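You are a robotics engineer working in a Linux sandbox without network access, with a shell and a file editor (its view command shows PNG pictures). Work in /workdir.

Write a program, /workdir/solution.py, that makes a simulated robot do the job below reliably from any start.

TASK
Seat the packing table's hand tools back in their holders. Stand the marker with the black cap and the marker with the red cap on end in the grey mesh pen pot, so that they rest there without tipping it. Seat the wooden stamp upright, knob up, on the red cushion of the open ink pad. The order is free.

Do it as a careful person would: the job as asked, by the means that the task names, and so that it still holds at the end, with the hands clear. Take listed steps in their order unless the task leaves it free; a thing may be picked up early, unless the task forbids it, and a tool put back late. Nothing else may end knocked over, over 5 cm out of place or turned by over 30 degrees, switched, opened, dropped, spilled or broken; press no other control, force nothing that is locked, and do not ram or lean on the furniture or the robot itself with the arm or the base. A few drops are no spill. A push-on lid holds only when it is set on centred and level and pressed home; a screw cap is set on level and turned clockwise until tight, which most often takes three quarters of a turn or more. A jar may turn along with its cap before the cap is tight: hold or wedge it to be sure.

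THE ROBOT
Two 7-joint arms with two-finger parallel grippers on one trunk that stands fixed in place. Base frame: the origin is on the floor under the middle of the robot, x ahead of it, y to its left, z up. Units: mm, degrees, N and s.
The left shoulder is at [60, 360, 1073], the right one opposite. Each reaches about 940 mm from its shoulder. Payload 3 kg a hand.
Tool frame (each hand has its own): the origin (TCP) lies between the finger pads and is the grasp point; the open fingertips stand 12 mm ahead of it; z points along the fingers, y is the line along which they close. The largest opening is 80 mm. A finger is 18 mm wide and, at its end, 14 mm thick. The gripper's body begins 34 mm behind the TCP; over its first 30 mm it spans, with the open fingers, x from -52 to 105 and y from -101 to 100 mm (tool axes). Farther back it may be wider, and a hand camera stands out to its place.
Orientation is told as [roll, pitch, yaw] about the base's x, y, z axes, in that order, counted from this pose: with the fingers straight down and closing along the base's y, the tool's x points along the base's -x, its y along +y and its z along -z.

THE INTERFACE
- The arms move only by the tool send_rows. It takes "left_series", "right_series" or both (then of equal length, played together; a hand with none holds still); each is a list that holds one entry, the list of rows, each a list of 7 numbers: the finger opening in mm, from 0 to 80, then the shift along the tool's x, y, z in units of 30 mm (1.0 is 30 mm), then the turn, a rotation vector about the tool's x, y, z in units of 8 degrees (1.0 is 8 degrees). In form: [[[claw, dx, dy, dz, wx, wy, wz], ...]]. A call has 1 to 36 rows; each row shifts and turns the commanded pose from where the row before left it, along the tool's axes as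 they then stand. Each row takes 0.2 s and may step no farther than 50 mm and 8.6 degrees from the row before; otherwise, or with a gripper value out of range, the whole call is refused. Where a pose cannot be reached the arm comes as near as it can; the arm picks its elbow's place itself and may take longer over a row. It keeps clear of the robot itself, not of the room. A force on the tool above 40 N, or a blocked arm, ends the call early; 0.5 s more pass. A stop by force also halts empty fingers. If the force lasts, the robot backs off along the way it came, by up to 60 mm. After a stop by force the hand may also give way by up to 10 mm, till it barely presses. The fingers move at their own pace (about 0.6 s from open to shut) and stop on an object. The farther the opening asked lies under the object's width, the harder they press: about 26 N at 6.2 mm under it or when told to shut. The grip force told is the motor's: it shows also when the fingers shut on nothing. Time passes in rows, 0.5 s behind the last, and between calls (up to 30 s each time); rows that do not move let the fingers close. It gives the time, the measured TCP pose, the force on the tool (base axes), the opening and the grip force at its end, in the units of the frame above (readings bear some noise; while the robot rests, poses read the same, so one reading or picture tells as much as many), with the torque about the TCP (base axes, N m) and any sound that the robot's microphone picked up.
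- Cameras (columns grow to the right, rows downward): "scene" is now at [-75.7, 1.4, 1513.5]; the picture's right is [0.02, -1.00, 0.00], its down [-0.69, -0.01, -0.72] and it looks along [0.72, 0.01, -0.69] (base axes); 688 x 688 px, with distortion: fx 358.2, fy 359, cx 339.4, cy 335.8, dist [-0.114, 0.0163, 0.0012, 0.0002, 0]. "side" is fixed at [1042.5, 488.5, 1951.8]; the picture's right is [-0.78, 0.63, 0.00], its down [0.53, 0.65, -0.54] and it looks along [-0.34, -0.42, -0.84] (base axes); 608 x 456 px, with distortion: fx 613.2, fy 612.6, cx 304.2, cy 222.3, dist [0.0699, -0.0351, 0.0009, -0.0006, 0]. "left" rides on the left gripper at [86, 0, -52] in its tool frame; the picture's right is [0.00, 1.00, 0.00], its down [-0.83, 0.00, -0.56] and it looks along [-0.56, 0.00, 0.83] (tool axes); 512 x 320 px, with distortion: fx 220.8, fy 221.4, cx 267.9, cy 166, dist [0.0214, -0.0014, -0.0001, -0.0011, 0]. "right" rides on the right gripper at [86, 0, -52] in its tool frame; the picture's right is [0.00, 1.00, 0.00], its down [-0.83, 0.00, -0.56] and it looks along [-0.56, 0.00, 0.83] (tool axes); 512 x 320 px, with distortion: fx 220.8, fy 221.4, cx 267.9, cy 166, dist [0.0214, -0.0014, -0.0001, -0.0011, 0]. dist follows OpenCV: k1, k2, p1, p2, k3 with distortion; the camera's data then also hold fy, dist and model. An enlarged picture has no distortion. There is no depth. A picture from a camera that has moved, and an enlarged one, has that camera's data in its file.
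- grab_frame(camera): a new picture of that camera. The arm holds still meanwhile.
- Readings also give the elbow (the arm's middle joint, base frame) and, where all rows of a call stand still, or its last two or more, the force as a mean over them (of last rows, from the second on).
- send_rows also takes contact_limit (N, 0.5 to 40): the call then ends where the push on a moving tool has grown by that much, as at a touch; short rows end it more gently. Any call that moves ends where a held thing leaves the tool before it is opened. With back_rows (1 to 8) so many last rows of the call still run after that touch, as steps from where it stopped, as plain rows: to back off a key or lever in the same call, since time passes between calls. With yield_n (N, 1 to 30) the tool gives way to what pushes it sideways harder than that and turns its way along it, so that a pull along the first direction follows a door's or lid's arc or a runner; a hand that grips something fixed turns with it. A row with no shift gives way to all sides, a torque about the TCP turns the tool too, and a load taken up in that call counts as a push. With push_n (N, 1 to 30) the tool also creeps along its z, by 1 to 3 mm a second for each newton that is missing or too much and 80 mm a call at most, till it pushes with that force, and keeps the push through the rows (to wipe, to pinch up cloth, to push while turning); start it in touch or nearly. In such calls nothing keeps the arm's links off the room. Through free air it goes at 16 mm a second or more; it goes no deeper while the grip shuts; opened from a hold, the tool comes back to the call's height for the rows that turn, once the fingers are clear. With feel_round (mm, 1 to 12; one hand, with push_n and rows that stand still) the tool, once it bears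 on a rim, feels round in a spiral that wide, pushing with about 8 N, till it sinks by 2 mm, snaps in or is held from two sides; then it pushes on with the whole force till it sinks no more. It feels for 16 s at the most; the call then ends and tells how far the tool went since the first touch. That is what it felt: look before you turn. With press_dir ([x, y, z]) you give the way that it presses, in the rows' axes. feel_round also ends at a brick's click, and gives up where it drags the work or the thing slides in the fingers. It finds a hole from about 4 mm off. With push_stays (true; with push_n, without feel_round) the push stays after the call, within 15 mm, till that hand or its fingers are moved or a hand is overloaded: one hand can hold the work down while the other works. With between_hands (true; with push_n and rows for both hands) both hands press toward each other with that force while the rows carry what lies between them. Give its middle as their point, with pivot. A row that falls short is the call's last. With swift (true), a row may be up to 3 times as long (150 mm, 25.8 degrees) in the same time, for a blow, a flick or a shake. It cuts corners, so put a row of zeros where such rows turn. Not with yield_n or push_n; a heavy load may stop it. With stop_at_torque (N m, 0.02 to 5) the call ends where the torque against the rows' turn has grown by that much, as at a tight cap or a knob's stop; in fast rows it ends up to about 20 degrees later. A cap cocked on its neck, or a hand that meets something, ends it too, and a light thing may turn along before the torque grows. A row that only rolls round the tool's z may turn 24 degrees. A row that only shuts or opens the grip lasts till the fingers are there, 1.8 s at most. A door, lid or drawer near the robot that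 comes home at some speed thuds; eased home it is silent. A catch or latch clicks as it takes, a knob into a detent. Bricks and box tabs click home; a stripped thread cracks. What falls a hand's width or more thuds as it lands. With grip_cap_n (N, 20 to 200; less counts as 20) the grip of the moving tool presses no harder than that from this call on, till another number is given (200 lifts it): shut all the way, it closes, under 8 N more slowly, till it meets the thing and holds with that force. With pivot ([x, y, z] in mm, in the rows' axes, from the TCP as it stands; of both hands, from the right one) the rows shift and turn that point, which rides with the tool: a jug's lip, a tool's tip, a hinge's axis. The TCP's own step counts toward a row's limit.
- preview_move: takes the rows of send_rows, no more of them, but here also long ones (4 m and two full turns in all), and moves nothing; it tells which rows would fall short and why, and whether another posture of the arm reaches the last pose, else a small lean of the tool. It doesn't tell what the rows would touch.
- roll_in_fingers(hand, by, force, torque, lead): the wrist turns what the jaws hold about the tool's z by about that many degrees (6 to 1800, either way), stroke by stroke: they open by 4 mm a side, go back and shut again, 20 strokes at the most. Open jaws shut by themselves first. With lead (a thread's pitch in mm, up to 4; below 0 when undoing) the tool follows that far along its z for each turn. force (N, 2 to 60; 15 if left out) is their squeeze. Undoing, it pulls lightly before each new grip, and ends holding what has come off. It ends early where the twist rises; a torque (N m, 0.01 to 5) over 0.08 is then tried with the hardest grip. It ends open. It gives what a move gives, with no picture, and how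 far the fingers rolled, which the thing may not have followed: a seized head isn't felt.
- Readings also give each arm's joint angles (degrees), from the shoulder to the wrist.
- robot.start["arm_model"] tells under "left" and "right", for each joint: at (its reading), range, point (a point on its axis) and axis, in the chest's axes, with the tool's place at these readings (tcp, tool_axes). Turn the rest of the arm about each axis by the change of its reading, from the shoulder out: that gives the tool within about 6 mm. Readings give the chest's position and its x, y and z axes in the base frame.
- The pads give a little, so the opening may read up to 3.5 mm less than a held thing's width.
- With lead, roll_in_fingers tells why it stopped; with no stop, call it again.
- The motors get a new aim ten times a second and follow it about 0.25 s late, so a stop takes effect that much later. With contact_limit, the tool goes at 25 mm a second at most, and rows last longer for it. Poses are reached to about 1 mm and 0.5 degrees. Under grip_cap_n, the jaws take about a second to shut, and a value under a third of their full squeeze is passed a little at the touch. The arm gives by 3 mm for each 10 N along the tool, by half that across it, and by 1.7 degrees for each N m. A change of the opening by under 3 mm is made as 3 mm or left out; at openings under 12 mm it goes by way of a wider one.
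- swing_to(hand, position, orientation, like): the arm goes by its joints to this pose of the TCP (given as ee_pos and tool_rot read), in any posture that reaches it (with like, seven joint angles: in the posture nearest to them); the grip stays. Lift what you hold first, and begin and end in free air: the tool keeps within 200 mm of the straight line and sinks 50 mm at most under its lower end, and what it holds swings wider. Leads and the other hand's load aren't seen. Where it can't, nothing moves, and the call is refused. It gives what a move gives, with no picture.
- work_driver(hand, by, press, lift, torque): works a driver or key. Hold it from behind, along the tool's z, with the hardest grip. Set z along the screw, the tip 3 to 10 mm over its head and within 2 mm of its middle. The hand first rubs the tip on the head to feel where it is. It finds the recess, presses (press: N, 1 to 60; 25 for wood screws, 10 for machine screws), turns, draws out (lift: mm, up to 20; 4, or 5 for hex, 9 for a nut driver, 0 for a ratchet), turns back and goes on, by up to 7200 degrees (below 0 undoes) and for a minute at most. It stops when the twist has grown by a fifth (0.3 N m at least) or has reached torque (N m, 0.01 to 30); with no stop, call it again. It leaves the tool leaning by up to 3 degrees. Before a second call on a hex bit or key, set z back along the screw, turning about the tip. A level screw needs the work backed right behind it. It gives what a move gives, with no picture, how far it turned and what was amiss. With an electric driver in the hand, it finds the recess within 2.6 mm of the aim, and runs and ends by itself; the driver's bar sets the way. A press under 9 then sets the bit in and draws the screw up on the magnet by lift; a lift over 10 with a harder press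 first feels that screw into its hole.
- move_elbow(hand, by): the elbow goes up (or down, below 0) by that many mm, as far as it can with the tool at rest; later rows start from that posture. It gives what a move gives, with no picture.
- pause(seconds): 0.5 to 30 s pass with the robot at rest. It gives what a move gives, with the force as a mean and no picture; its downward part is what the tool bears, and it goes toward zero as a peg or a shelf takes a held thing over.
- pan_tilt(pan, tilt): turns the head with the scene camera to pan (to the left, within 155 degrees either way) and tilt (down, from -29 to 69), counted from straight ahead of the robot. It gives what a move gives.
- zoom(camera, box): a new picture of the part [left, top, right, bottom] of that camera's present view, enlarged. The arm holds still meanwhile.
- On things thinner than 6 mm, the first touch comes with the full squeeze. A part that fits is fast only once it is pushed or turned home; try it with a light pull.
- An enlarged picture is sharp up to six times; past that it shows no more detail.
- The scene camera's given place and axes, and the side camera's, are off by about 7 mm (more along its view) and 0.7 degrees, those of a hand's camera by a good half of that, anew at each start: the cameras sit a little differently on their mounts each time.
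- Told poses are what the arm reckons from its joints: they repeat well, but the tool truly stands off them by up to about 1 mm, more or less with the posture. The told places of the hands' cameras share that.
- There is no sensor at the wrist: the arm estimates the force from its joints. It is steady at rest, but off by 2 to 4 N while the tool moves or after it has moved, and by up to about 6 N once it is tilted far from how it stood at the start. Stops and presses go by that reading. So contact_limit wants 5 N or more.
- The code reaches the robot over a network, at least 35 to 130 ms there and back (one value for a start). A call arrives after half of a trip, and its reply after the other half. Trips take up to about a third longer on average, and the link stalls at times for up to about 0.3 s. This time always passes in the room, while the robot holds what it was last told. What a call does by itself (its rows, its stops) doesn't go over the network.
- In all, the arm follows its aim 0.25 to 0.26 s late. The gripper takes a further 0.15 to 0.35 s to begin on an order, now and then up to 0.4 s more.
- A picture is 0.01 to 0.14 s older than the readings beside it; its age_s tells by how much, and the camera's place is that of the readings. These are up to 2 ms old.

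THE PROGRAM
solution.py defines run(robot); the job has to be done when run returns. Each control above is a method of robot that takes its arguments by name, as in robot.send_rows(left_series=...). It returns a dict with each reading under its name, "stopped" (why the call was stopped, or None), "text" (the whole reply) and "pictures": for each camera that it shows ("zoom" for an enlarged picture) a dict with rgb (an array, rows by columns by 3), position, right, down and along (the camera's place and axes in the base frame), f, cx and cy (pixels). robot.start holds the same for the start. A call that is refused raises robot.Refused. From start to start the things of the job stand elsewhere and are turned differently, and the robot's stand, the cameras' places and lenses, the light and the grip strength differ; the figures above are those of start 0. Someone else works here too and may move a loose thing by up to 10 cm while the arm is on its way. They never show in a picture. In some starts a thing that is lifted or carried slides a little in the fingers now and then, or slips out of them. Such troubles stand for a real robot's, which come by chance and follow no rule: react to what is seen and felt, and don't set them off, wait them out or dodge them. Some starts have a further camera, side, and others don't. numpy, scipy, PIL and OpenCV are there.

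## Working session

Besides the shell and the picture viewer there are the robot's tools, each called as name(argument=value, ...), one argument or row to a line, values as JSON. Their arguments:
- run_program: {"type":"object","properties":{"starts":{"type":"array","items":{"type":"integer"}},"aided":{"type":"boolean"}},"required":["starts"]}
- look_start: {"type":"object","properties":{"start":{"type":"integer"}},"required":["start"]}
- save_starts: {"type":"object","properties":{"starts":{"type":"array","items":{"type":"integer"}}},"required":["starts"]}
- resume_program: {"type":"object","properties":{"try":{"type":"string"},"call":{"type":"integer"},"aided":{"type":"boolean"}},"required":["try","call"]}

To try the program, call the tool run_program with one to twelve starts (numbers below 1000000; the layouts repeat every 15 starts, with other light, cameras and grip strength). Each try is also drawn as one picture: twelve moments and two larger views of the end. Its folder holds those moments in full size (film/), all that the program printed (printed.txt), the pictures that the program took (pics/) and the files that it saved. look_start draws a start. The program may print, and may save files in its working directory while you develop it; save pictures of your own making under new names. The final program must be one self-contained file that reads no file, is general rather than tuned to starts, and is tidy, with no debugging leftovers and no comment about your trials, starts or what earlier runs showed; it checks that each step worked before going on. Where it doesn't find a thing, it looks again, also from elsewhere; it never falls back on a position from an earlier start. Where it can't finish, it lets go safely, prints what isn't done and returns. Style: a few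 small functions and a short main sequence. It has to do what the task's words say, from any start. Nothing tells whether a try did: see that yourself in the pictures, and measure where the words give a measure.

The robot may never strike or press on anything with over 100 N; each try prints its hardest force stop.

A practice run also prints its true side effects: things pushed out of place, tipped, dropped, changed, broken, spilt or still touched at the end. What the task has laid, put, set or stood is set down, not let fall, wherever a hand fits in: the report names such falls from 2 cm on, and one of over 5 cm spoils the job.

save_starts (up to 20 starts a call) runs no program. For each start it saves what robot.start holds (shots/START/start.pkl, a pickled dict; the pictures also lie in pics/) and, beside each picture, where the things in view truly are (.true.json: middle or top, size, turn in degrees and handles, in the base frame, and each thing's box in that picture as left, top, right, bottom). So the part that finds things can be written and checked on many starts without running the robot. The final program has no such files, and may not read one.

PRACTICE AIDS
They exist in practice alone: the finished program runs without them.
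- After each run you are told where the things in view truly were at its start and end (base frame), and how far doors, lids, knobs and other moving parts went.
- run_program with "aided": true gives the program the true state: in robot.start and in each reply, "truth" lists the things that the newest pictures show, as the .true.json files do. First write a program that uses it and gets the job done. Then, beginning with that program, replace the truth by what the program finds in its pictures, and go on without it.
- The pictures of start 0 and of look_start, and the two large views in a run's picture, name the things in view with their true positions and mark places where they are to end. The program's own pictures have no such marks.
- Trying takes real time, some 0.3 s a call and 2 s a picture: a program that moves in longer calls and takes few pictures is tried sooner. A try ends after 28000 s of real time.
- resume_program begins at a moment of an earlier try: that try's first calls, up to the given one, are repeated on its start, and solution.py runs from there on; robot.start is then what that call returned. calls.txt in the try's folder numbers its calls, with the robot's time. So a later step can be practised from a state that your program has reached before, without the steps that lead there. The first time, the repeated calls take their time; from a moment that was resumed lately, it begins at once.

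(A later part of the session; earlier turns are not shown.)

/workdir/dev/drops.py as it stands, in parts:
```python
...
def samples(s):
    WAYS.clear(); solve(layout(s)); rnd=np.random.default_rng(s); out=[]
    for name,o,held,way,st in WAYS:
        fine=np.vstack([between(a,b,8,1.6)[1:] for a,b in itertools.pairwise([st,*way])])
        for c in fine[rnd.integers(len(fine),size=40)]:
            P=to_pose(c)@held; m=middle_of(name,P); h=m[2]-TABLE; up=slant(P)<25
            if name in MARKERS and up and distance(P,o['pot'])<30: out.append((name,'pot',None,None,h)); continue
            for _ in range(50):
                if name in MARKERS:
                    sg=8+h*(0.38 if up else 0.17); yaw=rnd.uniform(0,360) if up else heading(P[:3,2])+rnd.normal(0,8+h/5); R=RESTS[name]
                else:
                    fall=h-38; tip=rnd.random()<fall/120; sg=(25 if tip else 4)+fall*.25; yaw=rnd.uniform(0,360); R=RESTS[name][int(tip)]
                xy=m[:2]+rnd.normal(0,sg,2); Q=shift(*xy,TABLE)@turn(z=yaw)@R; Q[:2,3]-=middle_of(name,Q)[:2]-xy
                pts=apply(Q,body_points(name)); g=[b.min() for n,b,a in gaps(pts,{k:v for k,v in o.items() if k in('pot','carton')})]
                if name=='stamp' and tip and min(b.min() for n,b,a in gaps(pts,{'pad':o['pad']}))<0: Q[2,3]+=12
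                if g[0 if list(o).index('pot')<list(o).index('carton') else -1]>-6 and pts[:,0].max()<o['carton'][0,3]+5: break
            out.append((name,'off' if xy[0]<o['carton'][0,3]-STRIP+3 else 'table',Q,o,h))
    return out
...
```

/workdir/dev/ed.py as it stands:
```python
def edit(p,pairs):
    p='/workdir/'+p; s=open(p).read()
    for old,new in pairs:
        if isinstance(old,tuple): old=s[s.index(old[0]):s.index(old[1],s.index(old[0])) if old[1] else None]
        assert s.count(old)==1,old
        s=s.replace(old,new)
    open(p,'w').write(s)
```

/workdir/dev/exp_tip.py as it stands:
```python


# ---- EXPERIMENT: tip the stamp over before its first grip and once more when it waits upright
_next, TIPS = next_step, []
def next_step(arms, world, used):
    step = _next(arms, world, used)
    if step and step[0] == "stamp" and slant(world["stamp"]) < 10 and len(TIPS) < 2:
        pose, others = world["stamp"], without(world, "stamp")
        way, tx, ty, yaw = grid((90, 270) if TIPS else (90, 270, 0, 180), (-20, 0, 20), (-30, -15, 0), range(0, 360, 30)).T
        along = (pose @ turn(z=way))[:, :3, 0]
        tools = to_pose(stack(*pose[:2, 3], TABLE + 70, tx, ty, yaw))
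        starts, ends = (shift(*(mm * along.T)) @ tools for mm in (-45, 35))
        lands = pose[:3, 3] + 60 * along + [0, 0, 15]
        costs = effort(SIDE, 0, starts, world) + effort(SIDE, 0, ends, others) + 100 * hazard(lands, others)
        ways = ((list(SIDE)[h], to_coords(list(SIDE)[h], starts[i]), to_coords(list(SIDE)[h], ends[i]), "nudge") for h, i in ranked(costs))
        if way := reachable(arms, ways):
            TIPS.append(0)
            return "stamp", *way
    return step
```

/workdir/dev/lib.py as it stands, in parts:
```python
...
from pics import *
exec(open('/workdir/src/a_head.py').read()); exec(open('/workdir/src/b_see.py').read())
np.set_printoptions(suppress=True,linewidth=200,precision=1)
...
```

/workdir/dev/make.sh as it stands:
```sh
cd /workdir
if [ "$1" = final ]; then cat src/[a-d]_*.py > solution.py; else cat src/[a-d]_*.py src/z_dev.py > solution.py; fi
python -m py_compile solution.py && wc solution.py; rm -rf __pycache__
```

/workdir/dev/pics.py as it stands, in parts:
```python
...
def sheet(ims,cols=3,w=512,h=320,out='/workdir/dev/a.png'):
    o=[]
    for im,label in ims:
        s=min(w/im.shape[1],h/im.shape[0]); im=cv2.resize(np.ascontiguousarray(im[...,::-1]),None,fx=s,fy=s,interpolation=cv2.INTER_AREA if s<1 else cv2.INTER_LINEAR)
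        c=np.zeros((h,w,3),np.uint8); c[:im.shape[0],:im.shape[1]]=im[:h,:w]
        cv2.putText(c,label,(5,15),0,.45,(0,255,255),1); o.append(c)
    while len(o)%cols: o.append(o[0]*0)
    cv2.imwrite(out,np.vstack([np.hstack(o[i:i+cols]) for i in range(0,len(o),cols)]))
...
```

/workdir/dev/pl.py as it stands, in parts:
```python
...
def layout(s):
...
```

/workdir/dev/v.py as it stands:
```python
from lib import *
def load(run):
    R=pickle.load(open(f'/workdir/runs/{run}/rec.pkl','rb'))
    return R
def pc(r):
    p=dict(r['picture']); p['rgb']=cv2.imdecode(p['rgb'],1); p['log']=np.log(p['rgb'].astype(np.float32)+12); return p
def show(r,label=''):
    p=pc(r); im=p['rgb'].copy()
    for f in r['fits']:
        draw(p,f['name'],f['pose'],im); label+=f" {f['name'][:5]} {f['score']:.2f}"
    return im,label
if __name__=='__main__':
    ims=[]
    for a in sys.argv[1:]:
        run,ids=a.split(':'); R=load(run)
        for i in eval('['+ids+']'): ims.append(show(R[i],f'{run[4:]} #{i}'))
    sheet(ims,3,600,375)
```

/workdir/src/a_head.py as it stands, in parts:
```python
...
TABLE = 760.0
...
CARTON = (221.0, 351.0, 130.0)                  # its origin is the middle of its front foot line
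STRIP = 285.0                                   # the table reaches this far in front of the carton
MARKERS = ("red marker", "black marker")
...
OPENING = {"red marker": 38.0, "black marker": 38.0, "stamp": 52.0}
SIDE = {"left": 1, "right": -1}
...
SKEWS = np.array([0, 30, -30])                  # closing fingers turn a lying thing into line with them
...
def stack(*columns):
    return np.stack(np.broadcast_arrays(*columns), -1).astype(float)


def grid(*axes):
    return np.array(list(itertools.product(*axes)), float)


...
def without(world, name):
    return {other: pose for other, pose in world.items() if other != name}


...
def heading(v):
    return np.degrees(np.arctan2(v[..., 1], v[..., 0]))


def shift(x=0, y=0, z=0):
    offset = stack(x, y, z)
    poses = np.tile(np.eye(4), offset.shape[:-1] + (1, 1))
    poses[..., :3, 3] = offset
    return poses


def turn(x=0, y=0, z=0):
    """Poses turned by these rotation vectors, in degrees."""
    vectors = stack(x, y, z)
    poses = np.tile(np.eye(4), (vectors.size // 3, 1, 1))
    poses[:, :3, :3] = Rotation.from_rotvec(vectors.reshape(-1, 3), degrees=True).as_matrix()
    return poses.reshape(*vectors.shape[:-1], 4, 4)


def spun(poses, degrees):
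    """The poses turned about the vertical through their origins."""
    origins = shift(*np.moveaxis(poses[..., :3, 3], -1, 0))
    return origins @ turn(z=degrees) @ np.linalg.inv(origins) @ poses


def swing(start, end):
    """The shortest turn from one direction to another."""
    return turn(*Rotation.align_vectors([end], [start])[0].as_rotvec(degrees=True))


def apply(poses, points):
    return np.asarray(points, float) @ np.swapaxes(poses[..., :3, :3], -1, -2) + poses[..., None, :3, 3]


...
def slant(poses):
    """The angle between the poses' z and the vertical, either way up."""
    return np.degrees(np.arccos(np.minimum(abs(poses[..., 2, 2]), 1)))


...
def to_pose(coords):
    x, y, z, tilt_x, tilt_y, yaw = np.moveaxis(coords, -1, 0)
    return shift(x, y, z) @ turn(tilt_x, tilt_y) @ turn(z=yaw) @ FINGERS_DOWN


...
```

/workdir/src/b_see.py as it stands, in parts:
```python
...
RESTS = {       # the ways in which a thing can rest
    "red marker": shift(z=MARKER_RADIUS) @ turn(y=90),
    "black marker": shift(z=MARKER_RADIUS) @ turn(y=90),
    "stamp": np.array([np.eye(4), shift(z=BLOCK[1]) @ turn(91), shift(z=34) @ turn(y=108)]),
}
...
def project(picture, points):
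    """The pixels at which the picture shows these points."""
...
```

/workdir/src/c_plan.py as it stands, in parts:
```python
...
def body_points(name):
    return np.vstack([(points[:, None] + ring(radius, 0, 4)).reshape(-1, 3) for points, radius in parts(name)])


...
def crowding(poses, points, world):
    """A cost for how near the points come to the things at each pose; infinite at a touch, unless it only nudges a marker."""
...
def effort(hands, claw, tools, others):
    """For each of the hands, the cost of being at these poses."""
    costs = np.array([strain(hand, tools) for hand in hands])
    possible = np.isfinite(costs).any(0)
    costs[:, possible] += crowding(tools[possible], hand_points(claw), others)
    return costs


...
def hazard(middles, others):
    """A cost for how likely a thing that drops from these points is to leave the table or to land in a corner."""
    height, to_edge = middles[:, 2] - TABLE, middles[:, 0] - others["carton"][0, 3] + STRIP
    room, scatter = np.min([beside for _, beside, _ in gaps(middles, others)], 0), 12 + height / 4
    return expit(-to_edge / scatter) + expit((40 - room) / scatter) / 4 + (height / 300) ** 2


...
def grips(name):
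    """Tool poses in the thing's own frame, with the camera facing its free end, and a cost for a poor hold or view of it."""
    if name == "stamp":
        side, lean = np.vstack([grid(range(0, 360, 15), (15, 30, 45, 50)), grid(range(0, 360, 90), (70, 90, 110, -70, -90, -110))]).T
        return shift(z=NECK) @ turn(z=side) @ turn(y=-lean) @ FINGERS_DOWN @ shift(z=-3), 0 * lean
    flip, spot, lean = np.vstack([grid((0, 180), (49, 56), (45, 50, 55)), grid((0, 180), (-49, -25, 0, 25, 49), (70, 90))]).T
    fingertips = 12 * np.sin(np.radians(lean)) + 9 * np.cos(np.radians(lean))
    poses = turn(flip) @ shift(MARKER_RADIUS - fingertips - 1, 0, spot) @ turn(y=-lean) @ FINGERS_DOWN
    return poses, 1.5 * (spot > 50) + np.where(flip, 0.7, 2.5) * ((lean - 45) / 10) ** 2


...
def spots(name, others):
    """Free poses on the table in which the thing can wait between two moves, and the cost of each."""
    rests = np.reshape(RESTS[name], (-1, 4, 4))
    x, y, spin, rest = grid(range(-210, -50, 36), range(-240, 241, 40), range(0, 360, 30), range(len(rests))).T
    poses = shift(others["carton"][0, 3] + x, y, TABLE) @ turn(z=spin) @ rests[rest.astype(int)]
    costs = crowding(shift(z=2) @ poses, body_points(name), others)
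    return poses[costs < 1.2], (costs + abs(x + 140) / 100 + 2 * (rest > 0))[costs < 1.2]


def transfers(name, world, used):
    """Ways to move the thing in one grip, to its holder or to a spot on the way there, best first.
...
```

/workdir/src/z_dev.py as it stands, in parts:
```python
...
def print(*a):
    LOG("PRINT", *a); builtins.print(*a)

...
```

```bash
cd /workdir/dev; cat > /tmp/t.py <<'EOF'
import sys; sys.path.insert(0,'/workdir/dev')
from v import *
ims=[]
for s in (0,6,7,8,9,10):
    R=load(f'017_start{s}'); k=0; last=None
    for i,r in enumerate(R):
        fs=[f for f in r['fits'] if f['name']=='stamp']
        T=[t for t in r['truth'] if t['name']=='inspection stamp']
        if fs and r['camera']=='scene' and r['picture']['f']>1500:
            key=T and (tuple(np.round(np.array(T[0]['centre'])/10)))
            if key!=last and (not T or T[0]['tilt']>5) and k<4:
                im,l=show(r,f'{s} #{i} '+(f"{np.array(T[0]['centre']).round()} t{T[0]['tilt']:.0f}" if T else '')); ims.append((im,l)); k+=1
            last=key
sheet(ims,6,320,320)
EOF
python /tmp/t.py
```

```text
(no output)
```

View /workdir/dev/a.png

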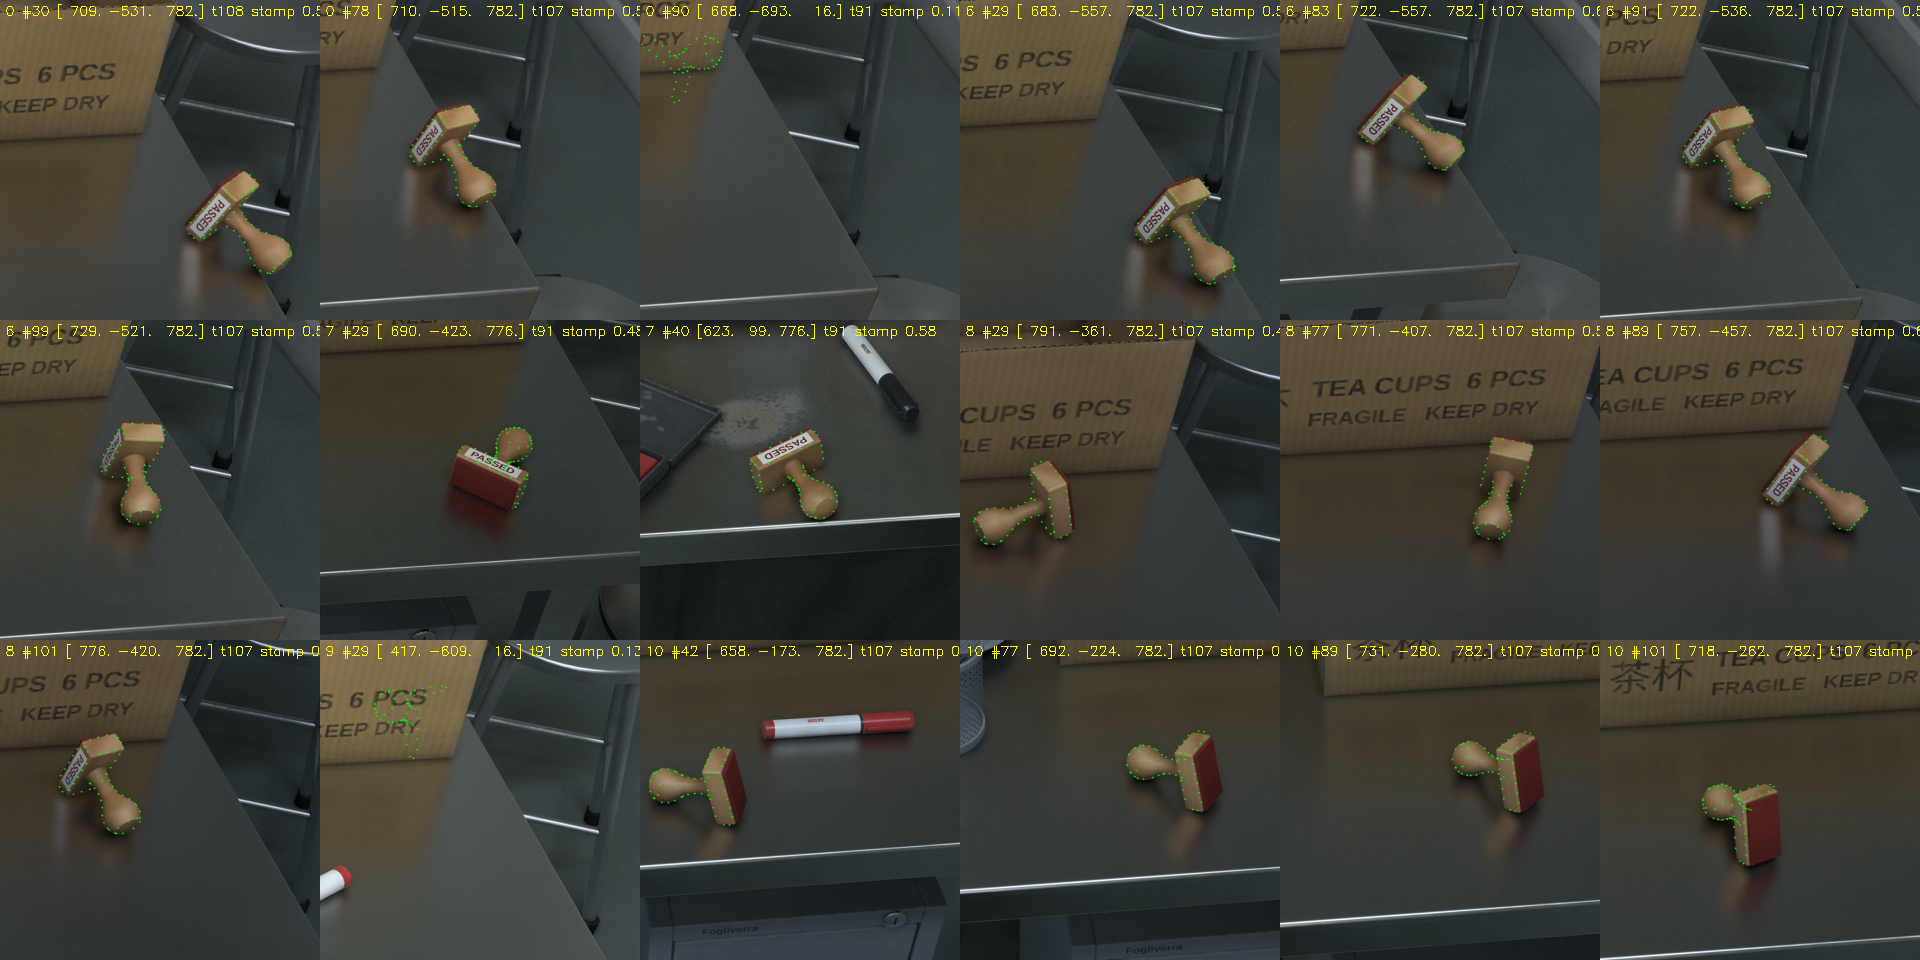

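```bash
cd /workdir/dev; cat > /tmp/t.py <<'EOF'
import sys; sys.path.insert(0,'/workdir/dev')
from v import *
ims=[]
for run in ['017_start%d'%s for s in (0,6,7,8,9,10)]+['016_start%d'%s for s in (1,3,4,5)]+['015_start26','015_start28']:
    R=load(run)
    c=[f['pose'] for r in R for f in r['fits'] if f['name']=='carton' and f['score']>.25][-1]
    r=[r for r in R if r['camera']=='scene' and 550<r['picture']['f']<750][-1]; p=pc(r)
    X,Y=np.meshgrid(np.arange(100,-400,-1.0),np.arange(100,-400,-1.0),indexing='ij')
    px=project(p,apply(c,stack(X,Y,0).reshape(-1,3))).reshape(500,500,2).astype(np.float32)
    im=cv2.remap(p['rgb'],px,None,cv2.INTER_LINEAR); im=np.clip(im*1.8,0,255).astype(np.uint8)
    for v in (-175,-200,-225,-250): cv2.line(im,(100-v,330),(100-v,420),(0,255,0),1)
    cv2.line(im,(0,385),(60,385),(255,0,0),1)
    ims.append((im,run+f' {c[0,3]:.0f} {c[1,3]:.0f}'))
sheet(ims,4,480,480)
EOF
python /tmp/t.py
```

```text
(no output)
```

View /workdir/dev/a.png

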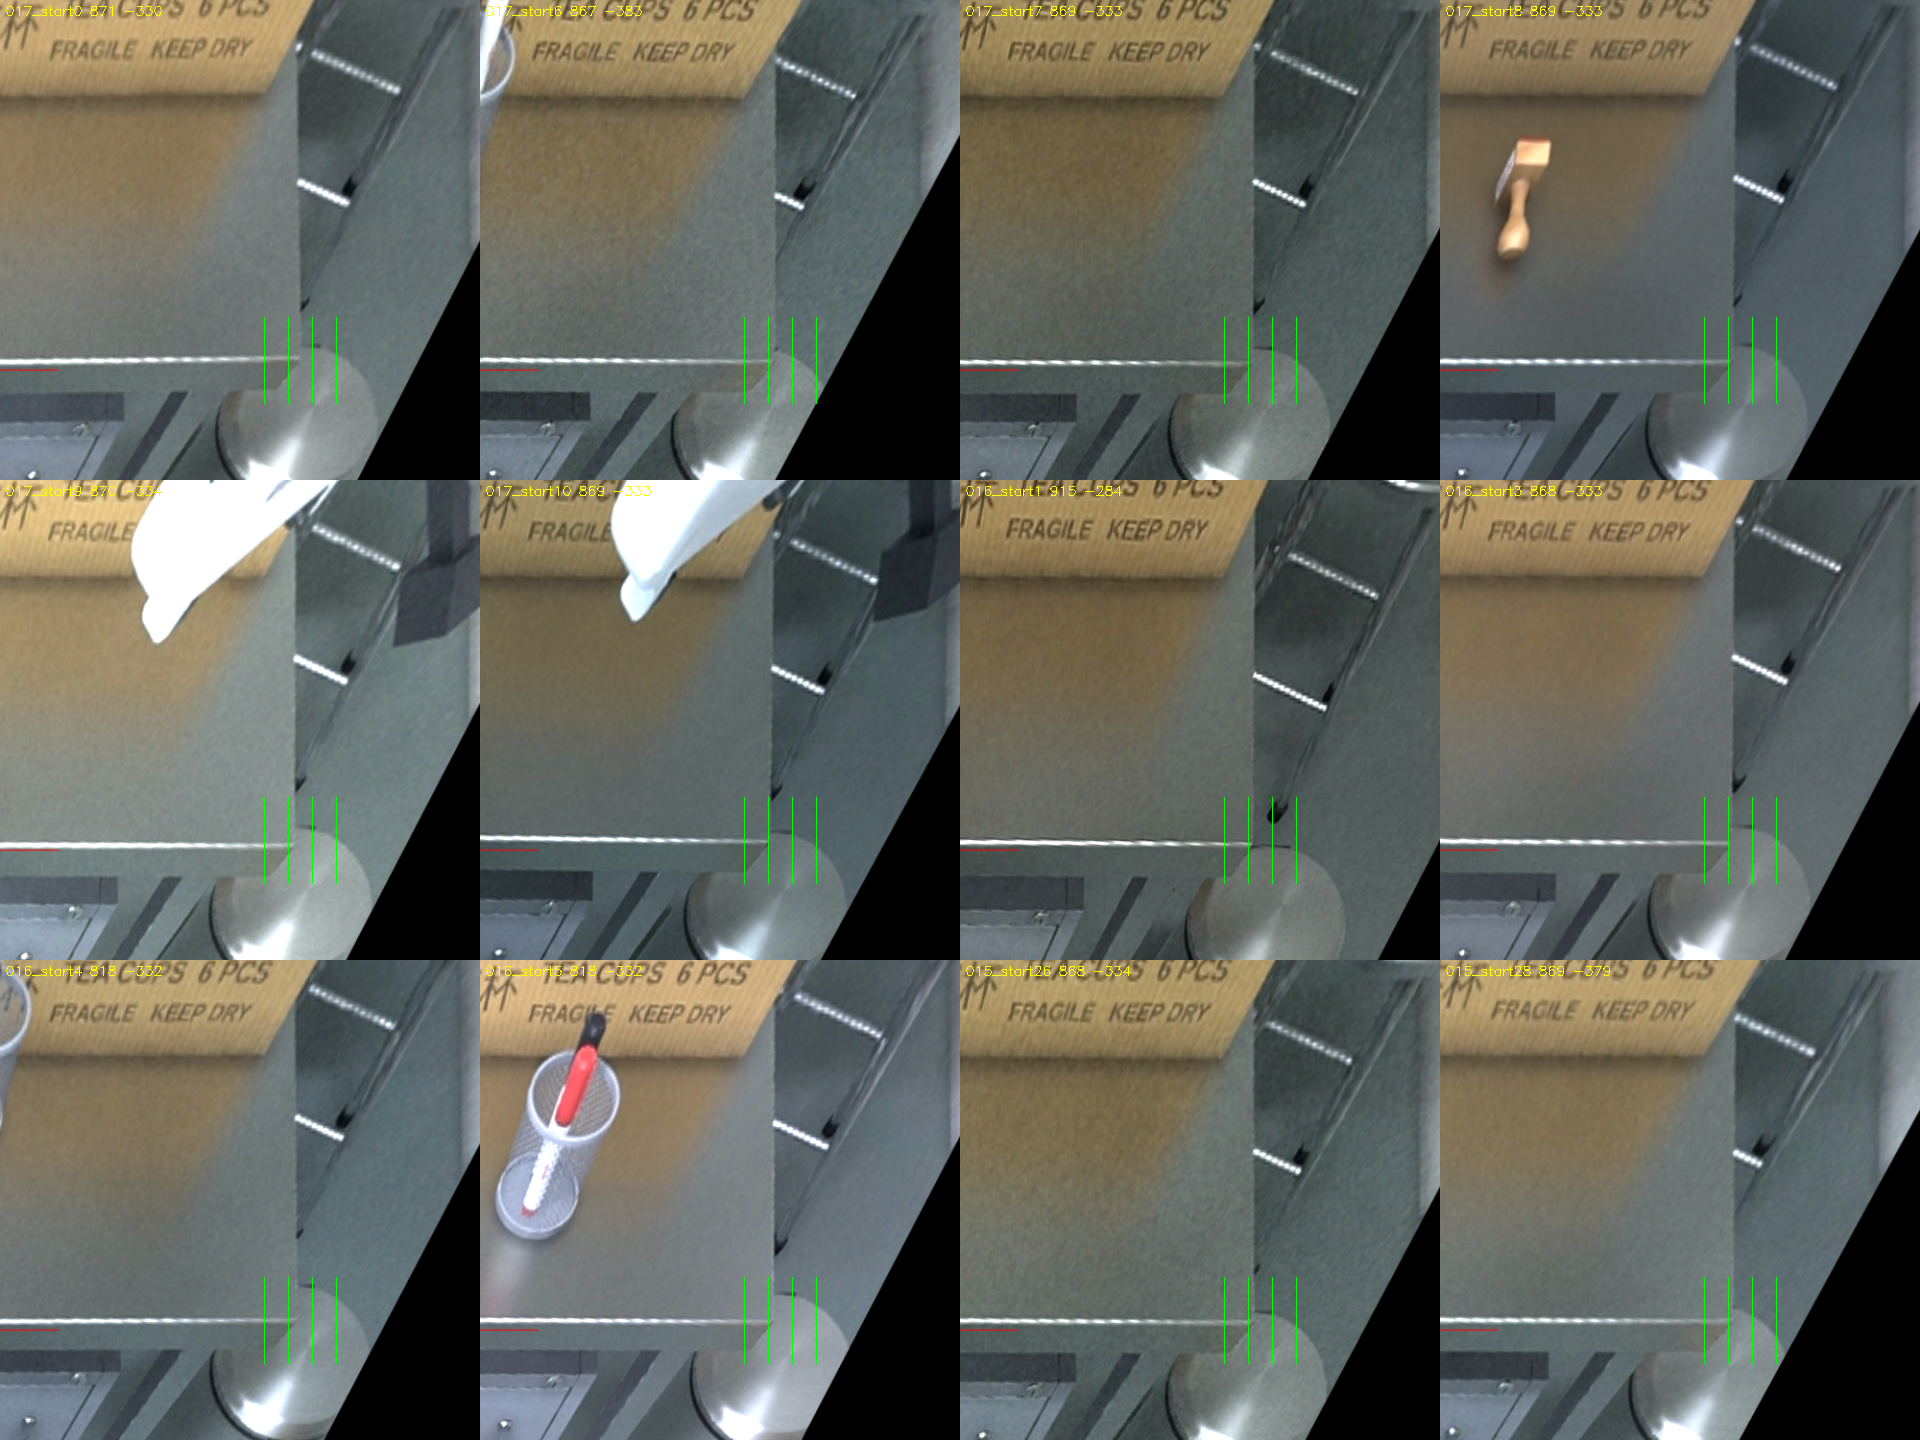

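```bash
cd /workdir/dev; cat > /tmp/e.py <<'EOF'
import sys; sys.path.insert(0,'/workdir/dev')
from ed import edit
edit('src/a_head.py',[
("STRIP = 285.0                                   # the table reaches this far in front of the carton",
 "CORNER = (-278.0, -205.0)                       # the table's near right corner, from the carton"),
])
edit('src/c_plan.py',[
("""    height, to_edge = middles[:, 2] - TABLE, middles[:, 0] - others["carton"][0, 3] + STRIP""",
 """    height, to_edge = middles[:, 2] - TABLE, (middles[:, :2] - others["carton"][:2, 3] - CORNER).min(1)"""),
("side, lean = np.vstack([grid(range(0, 360, 15), (15, 30, 45, 50)), grid(range(0, 360, 90), (70, 90, 110, -70, -90, -110))]).T",
 "standing, lying = (15, 30), (40, 50, 60, 75, 90, 110, -60, -75, -90, -110)\n        side, lean = np.vstack([grid(range(0, 360, 15), standing), grid(range(0, 360, 90), lying)]).T"),
("""    rests = np.reshape(RESTS[name], (-1, 4, 4))
""","""    rests = np.reshape(RESTS[name], (-1, 4, 4))
    if name == "stamp":                             # set on the edge of its face, it rocks upright
        rests = np.array([*rests, shift(z=11) @ turn(y=22)])
"""),
])
EOF
python /tmp/e.py; sed -i "s/'off' if xy\[0\]<o\['carton'\]\[0,3\]-STRIP+3/'off' if (xy-o['carton'][:2,3]-CORNER).min()<-2/" drops.py
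cat > chain.py <<'EOF'
from pl import *
from collections import Counter
def trial(a):
    s,name,rest,k=a; rnd=np.random.default_rng(s*1000+k); w=layout(s); o=without(w,name)
    while True:
        Q=shift(w['carton'][0,3]+rnd.uniform(-250,-60),rnd.uniform(w['carton'][1,3]-150,330),TABLE)@turn(z=rnd.uniform(0,360))@np.reshape(RESTS[name],(-1,4,4))[rest]
        if crowding((shift(z=2)@Q)[None],body_points(name),o)[0]<2: break
    w[name]=Q; seq=[]; used=[]
    for _ in range(5):
        way=next(transfers(name,w,used),None)
        if not way: 
            grip=np.isfinite(effort(SIDE,OPENING[name],spun(w[name]@grips(name)[0][:,None],SKEWS),o)).any()
            seq.append('NOCHAIN' if grip else 'nogrip'); break
        hand,a,b,aim=way; held=np.linalg.inv(to_pose(a))@w[name]; held=swing(held[:3,2],held[:3,2]*[1,0,1])@held
        P=to_pose(b)@held; used.append(to_pose(a)); seq.append(aim+(str(round(slant(P)/2)*2) if name=='stamp' else ''))
        if aim=='seat': break
        if name=='stamp' and slant(P)<30: P=shift(*P[:2,3],TABLE)@turn(z=heading(P[:3,1])-90)
        w[name]=P
    return name,rest,' '.join(seq),s,Q[:2,3]
from multiprocessing import Pool
with Pool(2) as P: R=P.map(trial,[(s,n,r,k) for s in range(15) for n,r in eval(sys.argv[1]) for k in range(int(sys.argv[2]))])
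for k,v in sorted(Counter(r[:3] for r in R).items()): print(k,v,[(r[3],*r[4].round().astype(int).tolist()) for r in R if r[:3]==k][:6] if 'seat' not in k[2] else '')
EOF
time python chain.py "[('stamp',0),('stamp',1),('stamp',2),('red marker',0)]" 4
```

```text
('red marker', 0, 'lay seat') 29 
('red marker', 0, 'nogrip') 2 [(5, 640, -375), (9, 775, -303)]
('red marker', 0, 'seat') 29 
('stamp', 0, 'lay0 seat0') 11 
('stamp', 0, 'seat0') 49 
('stamp', 1, 'lay0 seat0') 8 
('stamp', 1, 'lay88 seat0') 9 
('stamp', 1, 'lay90 seat0') 10 
('stamp', 1, 'nogrip') 6 [(0, 795, -227), (2, 798, -102), (4, 708, -309), (9, 791, -234), (11, 790, -116), (12, 795, -316)]
('stamp', 1, 'seat0') 27 
('stamp', 2, 'lay22 seat0') 32 
('stamp', 2, 'lay24 seat0') 6 
('stamp', 2, 'lay70 lay22 seat0') 3 
('stamp', 2, 'lay70 lay72 lay22 seat0') 2 
('stamp', 2, 'lay72 lay22 seat0') 12 
('stamp', 2, 'nogrip') 5 [(4, 708, -309), (5, 711, -234), (11, 790, -116), (14, 796, -19), (14, 848, 215)]
real	3m59.075s
user	7m34.072s
sys	0m5.777s
```

```bash
cd /workdir; sed -i 's/lands = pose\[:3, 3\] + 60 \* along/lands = pose[:3, 3] + 85 * along/' dev/exp_tip.py; sh dev/make.sh; cat dev/exp_tip.py >> solution.py; cat > dev/steps.sh <<'EOF'
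for f in /workdir/runs/$1/log.txt; do echo == $f; grep -E "STEP stamp|SURVEY|PRINT [LS][oe]" $f | sed -E "s/SURVEY.*('stamp': \([^)]*\)).*/   \1/; s/SURVEY.*/   no stamp/" | uniq | cut -c1-150 | grep -A1 -E "PRINT" | grep -v '^--' | head -${2:-24}; done
EOF
```

```text
  978  6287 49059 solution.py
```

run_program(
  starts=[0,6,8,9,10,11],
  aided=true,
)

```text
start 0: the program ran to its end; ended at 266 s after 173 calls; force stops 0; side effects: none; picture: runs/018_start0/film.png
truly, at the start (base frame, mm): marker pen middle [626.0, -64.0, 769.0], turned 105.0 degrees; pen pot top [730.0, 57.0, 764.0], turned -12.0 degrees; marker pen middle [737.0, -243.0, 769.0], turned -15.0 degrees; inspection stamp middle [783.0, -481.0, 798.0], turned -147.0 degrees; ink pad top [674.0, 253.0, 774.0], turned -92.0 degrees; pen pot middle [730.0, 57.0, 809.0], turned -12.0 degrees; ink pad middle [710.0, 252.0, 768.0], turned -92.0 degrees
truly, at the end (base frame, mm): marker pen middle [746.0, 59.0, 831.0], turned -20.0 degrees; pen pot top [730.0, 57.0, 764.0], turned -12.0 degrees; marker pen middle [718.0, 50.0, 831.0], turned 139.0 degrees; inspection stamp middle [669.0, 254.0, 812.0], turned 94.0 degrees; ink pad top [674.0, 254.0, 774.0], turned -92.0 degrees
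truly, parts that move: top drawer slides from 0 (shut) to 315 (open) mm: 0 at the start, 0 to 0 on the way, 0 at the end; second drawer slides from 0 (shut) to 315 (open) mm: 0 at the start, 0 to 0 on the way, 0 at the end; check scale tare button slides from 0 (shut) to 2 (open) mm: -0 at the start, -0 to -0 on the way, -0 at the end
stamp right nudge; stamp right seat; black marker right seat; Looking again: the black marker slipped out
red marker right seat; Looking again: the red marker is not where it was
red marker right seat; Done: both markers stand in the pot and the stamp sits on the pad.

start 6: the program ran to its end; ended at 450 s after 285 calls; force stops 0; side effects: none; picture: runs/018_start6/film.png
truly, at the start (base frame, mm): marker pen middle [744.0, 25.0, 769.0], turned 41.0 degrees; pen pot top [782.0, -235.0, 764.0], turned 20.0 degrees; marker pen middle [690.0, -83.0, 769.0], turned 23.0 degrees; inspection stamp middle [765.0, -525.0, 798.0], turned -159.0 degrees; ink pad top [654.0, 219.0, 774.0], turned -128.0 degrees; ink pad middle [682.0, 197.0, 768.0], turned -128.0 degrees; pen pot middle [782.0, -235.0, 809.0], turned 20.0 degrees
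truly, at the end (base frame, mm): marker pen middle [766.0, -229.0, 831.0], turned -23.0 degrees; pen pot top [782.0, -235.0, 764.0], turned 20.0 degrees; marker pen middle [798.0, -240.0, 831.0], turned 40.0 degrees; inspection stamp middle [655.0, 216.0, 812.0], turned 43.0 degrees; ink pad top [654.0, 219.0, 774.0], turned -128.0 degrees
truly, parts that move: top drawer slides from 0 (shut) to 315 (open) mm: 0 at the start, 0 to 0 on the way, 0 at the end; second drawer slides from 0 (shut) to 315 (open) mm: 0 at the start, 0 to 0 on the way, 0 at the end; check scale tare button slides from 0 (shut) to 2 (open) mm: -0 at the start, -0 to -0 on the way, -0 at the end
stamp right nudge; stamp right lay; stamp right lay; stamp left seat; Looking again: the left hand was stopped on its way down
red marker right lay; red marker right seat; black marker right seat; stamp right lay; stamp left seat; Done: both markers stand in the pot and the stamp sits on the pad.

start 8: the program ran to its end; ended at 479 s after 304 calls; force stops 0; side effects: none; picture: runs/018_start8/film.png
truly, at the start (base frame, mm): marker pen middle [614.0, 71.0, 769.0], turned 98.0 degrees; pen pot top [773.0, -31.0, 764.0], turned 140.0 degrees; marker pen middle [641.0, -168.0, 769.0], turned -21.0 degrees; inspection stamp middle [808.0, -443.0, 798.0], turned 101.0 degrees; ink pad top [736.0, 255.0, 774.0], turned -155.0 degrees; ink pad middle [751.0, 222.0, 768.0], turned -155.0 degrees; pen pot middle [773.0, -31.0, 809.0], turned 140.0 degrees
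truly, at the end (base frame, mm): marker pen middle [759.0, -33.0, 831.0], turned 3.0 degrees; pen pot top [773.0, -31.0, 764.0], turned 140.0 degrees; marker pen middle [790.0, -34.0, 831.0], turned 73.0 degrees; inspection stamp middle [732.0, 255.0, 812.0], turned 24.0 degrees; ink pad top [736.0, 255.0, 774.0], turned -155.0 degrees
truly, parts that move: top drawer slides from 0 (shut) to 315 (open) mm: 0 at the start, 0 to 0 on the way, 0 at the end; second drawer slides from 0 (shut) to 315 (open) mm: 0 at the start, 0 to 0 on the way, 0 at the end
stamp right nudge; red marker right seat; black marker right lay; black marker right seat; stamp right nudge; stamp right lay; stamp right nudge; stamp right lay; stamp left seat; Looking again: there is no room for the hand at the stamp
stamp left seat; Done: both markers stand in the pot and the stamp sits on the pad.

start 9: the program ran to its end; ended at 363 s after 236 calls; force stops 0; side effects: none; picture: runs/018_start9/film.png
truly, at the start (base frame, mm): marker pen middle [671.0, -98.0, 769.0], turned -65.0 degrees; pen pot top [627.0, 42.0, 764.0], turned 6.0 degrees; marker pen middle [685.0, -304.0, 769.0], turned 119.0 degrees; inspection stamp middle [765.0, -482.0, 798.0], turned -117.0 degrees; ink pad top [687.0, 236.0, 774.0], turned 75.0 degrees; pen pot middle [627.0, 42.0, 809.0], turned 6.0 degrees; ink pad middle [652.0, 246.0, 768.0], turned 75.0 degrees
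truly, at the end (base frame, mm): marker pen middle [646.0, 40.0, 831.0], turned -140.0 degrees; pen pot top [627.0, 42.0, 764.0], turned 6.0 degrees; marker pen middle [610.0, 41.0, 831.0], turned 2.0 degrees; inspection stamp middle [685.0, 235.0, 812.0], turned 86.0 degrees; ink pad top [688.0, 237.0, 774.0], turned 75.0 degrees
truly, parts that move: top drawer slides from 0 (shut) to 315 (open) mm: 0 at the start, 0 to 0 on the way, 0 at the end; check scale tare button slides from 0 (shut) to 2 (open) mm: -0 at the start, -0 to -0 on the way, -0 at the end; second drawer slides from 0 (shut) to 315 (open) mm: 0 at the start, 0 to 0 on the way, 0 at the end
stamp right nudge; stamp right seat; Setting the stamp down anew: there is no place for the stamp as it is held
Setting the stamp down anew: there is no place for the stamp as it is held
Setting the stamp down anew: there is no place for the stamp as it is held
stamp right lay; stamp right seat; black marker right lay; black marker left seat; red marker right seat; Done: both markers stand in the pot and the stamp sits on the pad.

start 10: the program ran to its end; ended at 694 s after 437 calls; force stops 0; side effects: none; picture: runs/018_start10/film.png
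truly, at the start (base frame, mm): marker pen middle [752.0, 64.0, 769.0], turned -19.0 degrees; pen pot top [786.0, -36.0, 764.0], turned -98.0 degrees; marker pen middle [735.0, -319.0, 769.0], turned -91.0 degrees; inspection stamp middle [619.0, -253.0, 798.0], turned 64.0 degrees; ink pad top [703.0, 225.0, 774.0], turned -34.0 degrees; ink pad middle [723.0, 255.0, 768.0], turned -34.0 degrees; pen pot middle [786.0, -36.0, 809.0], turned -98.0 degrees
truly, at the end (base frame, mm): marker pen middle [800.0, -36.0, 831.0], turned -64.0 degrees; pen pot top [786.0, -36.0, 764.0], turned -98.0 degrees; marker pen middle [767.0, -34.0, 831.0], turned -7.0 degrees; inspection stamp middle [700.0, 219.0, 812.0], turned -35.0 degrees; ink pad top [703.0, 225.0, 774.0], turned -33.0 degrees
truly, parts that move: top drawer slides from 0 (shut) to 315 (open) mm: 0 at the start, 0 to 0 on the way, 0 at the end; second drawer slides from 0 (shut) to 315 (open) mm: 0 at the start, 0 to 0 on the way, 0 at the end
black marker right seat; Looking again: the black marker is not where it was
black marker left lay; Looking again: the black marker is not where it was
black marker left lay; black marker right seat; stamp right nudge; stamp right lay; Looking again: the stamp is not where it was
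stamp left lay; Looking again: the left hand was stopped on its way down
stamp right lay; red marker right lay; red marker right seat; stamp left lay; stamp left nudge; stamp left seat; Looking again: the left arm did not get there: out of reach
stamp left seat; Looking again: the left arm did not get there: out of reach
stamp left seat; Looking again: there is no room for the hand at the stamp
stamp left lay; stamp left seat; Done: both markers stand in the pot and the stamp sits on the pad.

start 11: the program ran to its end; ended at 500 s after 320 calls; force stops 0; side effects: none; picture: runs/018_start11/film.png
truly, at the start (base frame, mm): marker pen middle [662.0, 37.0, 769.0], turned 158.0 degrees; pen pot top [682.0, -75.0, 764.0], turned 147.0 degrees; marker pen middle [713.0, -307.0, 769.0], turned -75.0 degrees; inspection stamp middle [760.0, -424.0, 798.0], turned 133.0 degrees; ink pad top [665.0, 278.0, 774.0], turned -166.0 degrees; pen pot middle [682.0, -75.0, 809.0], turned 147.0 degrees; ink pad middle [674.0, 243.0, 768.0], turned -166.0 degrees
truly, at the end (base frame, mm): marker pen middle [704.0, -76.0, 831.0], turned 125.0 degrees; pen pot top [682.0, -75.0, 764.0], turned 147.0 degrees; marker pen middle [670.0, -66.0, 831.0], turned -20.0 degrees; inspection stamp middle [665.0, 275.0, 812.0], turned 13.0 degrees; ink pad top [666.0, 278.0, 774.0], turned -166.0 degrees
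truly, parts that move: top drawer slides from 0 (shut) to 315 (open) mm: 0 at the start, 0 to 0 on the way, 0 at the end; second drawer slides from 0 (shut) to 315 (open) mm: 0 at the start, 0 to 0 on the way, 0 at the end; check scale tare button slides from 0 (shut) to 2 (open) mm: -0 at the start, -0 to -0 on the way, -0 at the end
stamp right nudge; stamp right lay; stamp left nudge; stamp left lay; black marker right seat; red marker right lay; red marker left seat; stamp left seat; Setting the stamp down anew: there is no place for the stamp as it is held
Setting the stamp down anew: there is no place for the stamp as it is held
Setting the stamp down anew: there is no place for the stamp as it is held
stamp left seat; stamp left seat; Done: both markers stand in the pot and the stamp sits on the pad.
```

```bash
cd /workdir; for s in 6 8 9 10 11; do echo "== $s"; grep -B5 -E "PRINT (Looking|Setting)" runs/018_start$s/log.txt | grep -v "fit.*scene" | sed -E "s/SURVEY.*('stamp': \([^)]*\)).*/   \1/" | cut -c1-200 | uniq | grep -v -E "send_rows \w+ 1  " ; done | head -120
```

```text
== 6
   send_rows left 3 8 t 198.9 [648.2, -222.8, 818.6] [-0.1, 50.7, -175.4] w 52.1 [  30.   69.   35.   64. -100.   57.  -73.]  
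    fit #55 left f=221 stamp 0.55 [ 653. -221.  777.] slant 90 err [-0.  1.  1.]
    fit #55 left f=221 stamp 0.60 [ 653. -221.  778.] slant 84 err [0. 1. 2.]
   send_rows left 3 8 t 203.2 [649.5, -223.6, 804.3] [-5.5, 55.5, 179.4] w 52.1 [  33.   71.   31.   62. -103.   59.  -71.] stopped in row 2 (left hand): the force on the tool changed by as much as wa
PRINT Looking again: the left hand was stopped on its way down
== 8
    fit #126 left f=221 stamp 0.68 [ 659. -221.  775.] slant 86 err [ 2. -2. -1.]
   send_rows left 3  t 401.5 [654.6, -218.5, 862.1] [0.2, 53.5, 149.5] w 52.1 [  35.   57.    8.   72. -103.   11.  -77.]  
   send_rows left 4 8 t 403.9 [655.3, -218.3, 817.3] [0.1, 53.5, 149.5] w 52.1 [  36.   63.    7.   67. -109.   11.  -71.]  
    fit #127 left f=221 stamp 0.59 [ 658. -220.  775.] slant 86 err [ 1. -1. -1.]
    fit #127 left f=221 stamp 0.59 [ 659. -221.  771.] slant 83 err [ 2. -2. -5.]
PRINT Looking again: there is no room for the hand at the stamp
== 9
   send_rows right 36  t 107.2 [764.5, -26.5, 867.5] [-44.1, 27.9, 107.6] w 14.0 [ 15.  47.  15.  88. -97.  33. -16.]  
   send_rows right 17  t 111.2 [686.1, 239.6, 832.6] [-0.4, 59.5, 175.7] w 14.0 [ 42.  73.  16.  50. -92.  51. -73.]  
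    fit #34 right f=221 stamp HELD 0.29 [687. 241. 831.] slant 6 err [-1.  1. -2.]
PRINT Setting the stamp down anew: there is no place for the stamp as it is held
PRINT Setting the stamp down anew: there is no place for the stamp as it is held
PRINT Setting the stamp down anew: there is no place for the stamp as it is held
== 10
   send_rows right 28  t 61.1 [656.3, 95.5, 865.9] [0.3, 44.9, 160.1] w 37.8 [ 24.  49.  26.  87. -82.  56. -66.]  
    fit #24 right f=221 black marker 0.78 [754.  67. 769.] slant 90 err [2. 3. 0.]
   send_rows right 2  t 63.1 [707.6, 82.6, 865.7] [-0.3, 44.7, 161.2] w 37.8 [ 22.  53.  25.  80. -82.  53. -72.]  
   send_rows right 4 8 t 65.7 [707.5, 83.3, 816.1] [0.2, 45.4, 161.5] w 37.8 [ 24.  58.  22.  77. -85.  51. -68.]  
    fit #25 right f=221 black marker 0.40 [730. 147. 769.] slant 90 err [-1. -2.  0.]
PRINT Looking again: the black marker is not where it was
--
   send_rows left 28  t 86.4 [683.7, 157.9, 900.0] [-0.4, 20.0, 165.4] w 37.8 [  18.   25.   -1.  119.   -4.   16. -173.]  
    fit #34 left f=221 black marker 0.75 [732. 148. 769.] slant 90 err [ 1. -1.  0.]
   send_rows left 3  t 88.6 [779.6, 135.6, 899.1] [0.2, 19.9, 165.0] w 37.8 [  17.   39.    1.   94.   -2.   27. -176.]  
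   send_rows left 6 8 t 92.6 [779.4, 135.4, 816.2] [0.2, 20.0, 165.0] w 37.8 [  16.   48.    1.   92.   -4.   20. -175.]  
    fit #35 left f=221 black marker 0.39 [789. 213. 769.] slant 90 err [58. 64.  0.]
PRINT Looking again: the black marker is not where it was
--
    fit #75 right f=221 stamp 0.39 [ 655. -180.  784.] slant 75 err [ 0. -1.  2.]
   send_rows right 7 8 t 233.7 [656.1, -177.5, 826.2] [0.0, -4.8, 63.5] w 51.7 [  6.  33.  11. 113.  -4.  32. -45.]  
    fit #76 right f=221 stamp 0.22 [ 678. -187.  782.] slant 72 err [23. -8.  0.]
    fit #76 right f=221 stamp 0.26 [ 678. -186.  781.] slant 73 err [23. -7. -1.]
PRINT Looking again: the stamp is not where it was
--
   send_rows left 6 8 t 260.7 [653.6, -177.1, 826.3] [-0.8, -30.6, -85.1] w 51.7 [ 27.  57.  18.  76.  19.  30. -66.]  
    fit #86 left f=221 stamp 0.33 [ 655. -182.  784.] slant 75 err [-0. -3.  2.]
    fit #86 left f=221 stamp 0.34 [ 655. -182.  784.] slant 74 err [-0. -3.  2.]
   send_rows left 3 8 t 264.5 [657.3, -178.6, 826.0] [-2.0, -31.3, -84.8] w 51.7 [ 26.  58.  18.  74.  19.  31. -66.] stopped in row 1 (left hand): the force on the tool changed by as much as was aske
PRINT Looking again: the left hand was stopped on its way down
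--
    fit #159 left f=966 black marker 0.68 [790. -30. 831.] slant 0 err [-10.   6.   0.]
   'stamp': ([699.0, 108.0, 775.0], 89)
PRINT STEP stamp left final [ 703.  110.  778.  -17.   26. -146.] [ 699.  220.  816.   50.  -33. -123.]
   send_rows left 25  t 506.0 [745.3, 161.8, 1031.9] [-1.9, -29.6, -141.3] w 52.1 [   6.   62.   12.   27.   12.  111. -126.]  
PRINT Looking again: the left arm did not get there: out of reach
--
    fit #171 left f=968 black marker 0.69 [790. -30. 831.] slant 0 err [-10.   6.   0.]
   'stamp': ([699.0, 108.0, 775.0], 89)
PRINT STEP stamp left final [ 703.  110.  778.  -17.   26. -146.] [ 699.  220.  816.   50.  -33. -123.]
   send_rows left 25  t 529.4 [745.6, 164.5, 1033.6] [-1.9, -29.7, -140.6] w 52.1 [   7.   64.   10.   22.   14.  113. -125.]  
PRINT Looking again: the left arm did not get there: out of reach
--
   'stamp': ([699.0, 108.0, 775.0], 89)
PRINT STEP stamp left final [703. 111. 778. -37.  18.  64.] [699. 220. 816.  42. -28.  57.]
   send_rows left 26  t 554.6 [737.7, 188.4, 882.0] [-0.1, 41.3, 63.7] w 52.1 [-0. 50.  8. 74. 34. 76. 55.]  
    fit #184 left f=221 stamp 0.28 [701. 111. 775.] slant 89 err [ 0. -1. -1.]
    fit #184 left f=221 stamp 0.31 [700. 109. 767.] slant 88 err [-1. -3. -9.]
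PRINT Looking again: there is no room for the hand at the stamp
== 11
   send_rows left 3 8 t 367.4 [749.9, 115.1, 778.9] [0.1, -31.0, -120.5] w 51.7 [   7.   63.   10.   64.   22.   65. -120.]  
   send_rows left 22  t 374.2 [668.1, 273.5, 830.6] [0.5, 59.7, -75.7] w 13.9 [ 44.  57. -30.  82. -23.  82. -47.]  
    fit #105 left f=221 stamp HELD 0.21 [667. 273. 823.] slant 7 err [-0. -3. -9.]
PRINT Setting the stamp down anew: there is no place for the stamp as it is held
PRINT Setting the stamp down anew: there is no place for the stamp as it is held
PRINT Setting the stamp down anew: there is no place for the stamp as it is held
```

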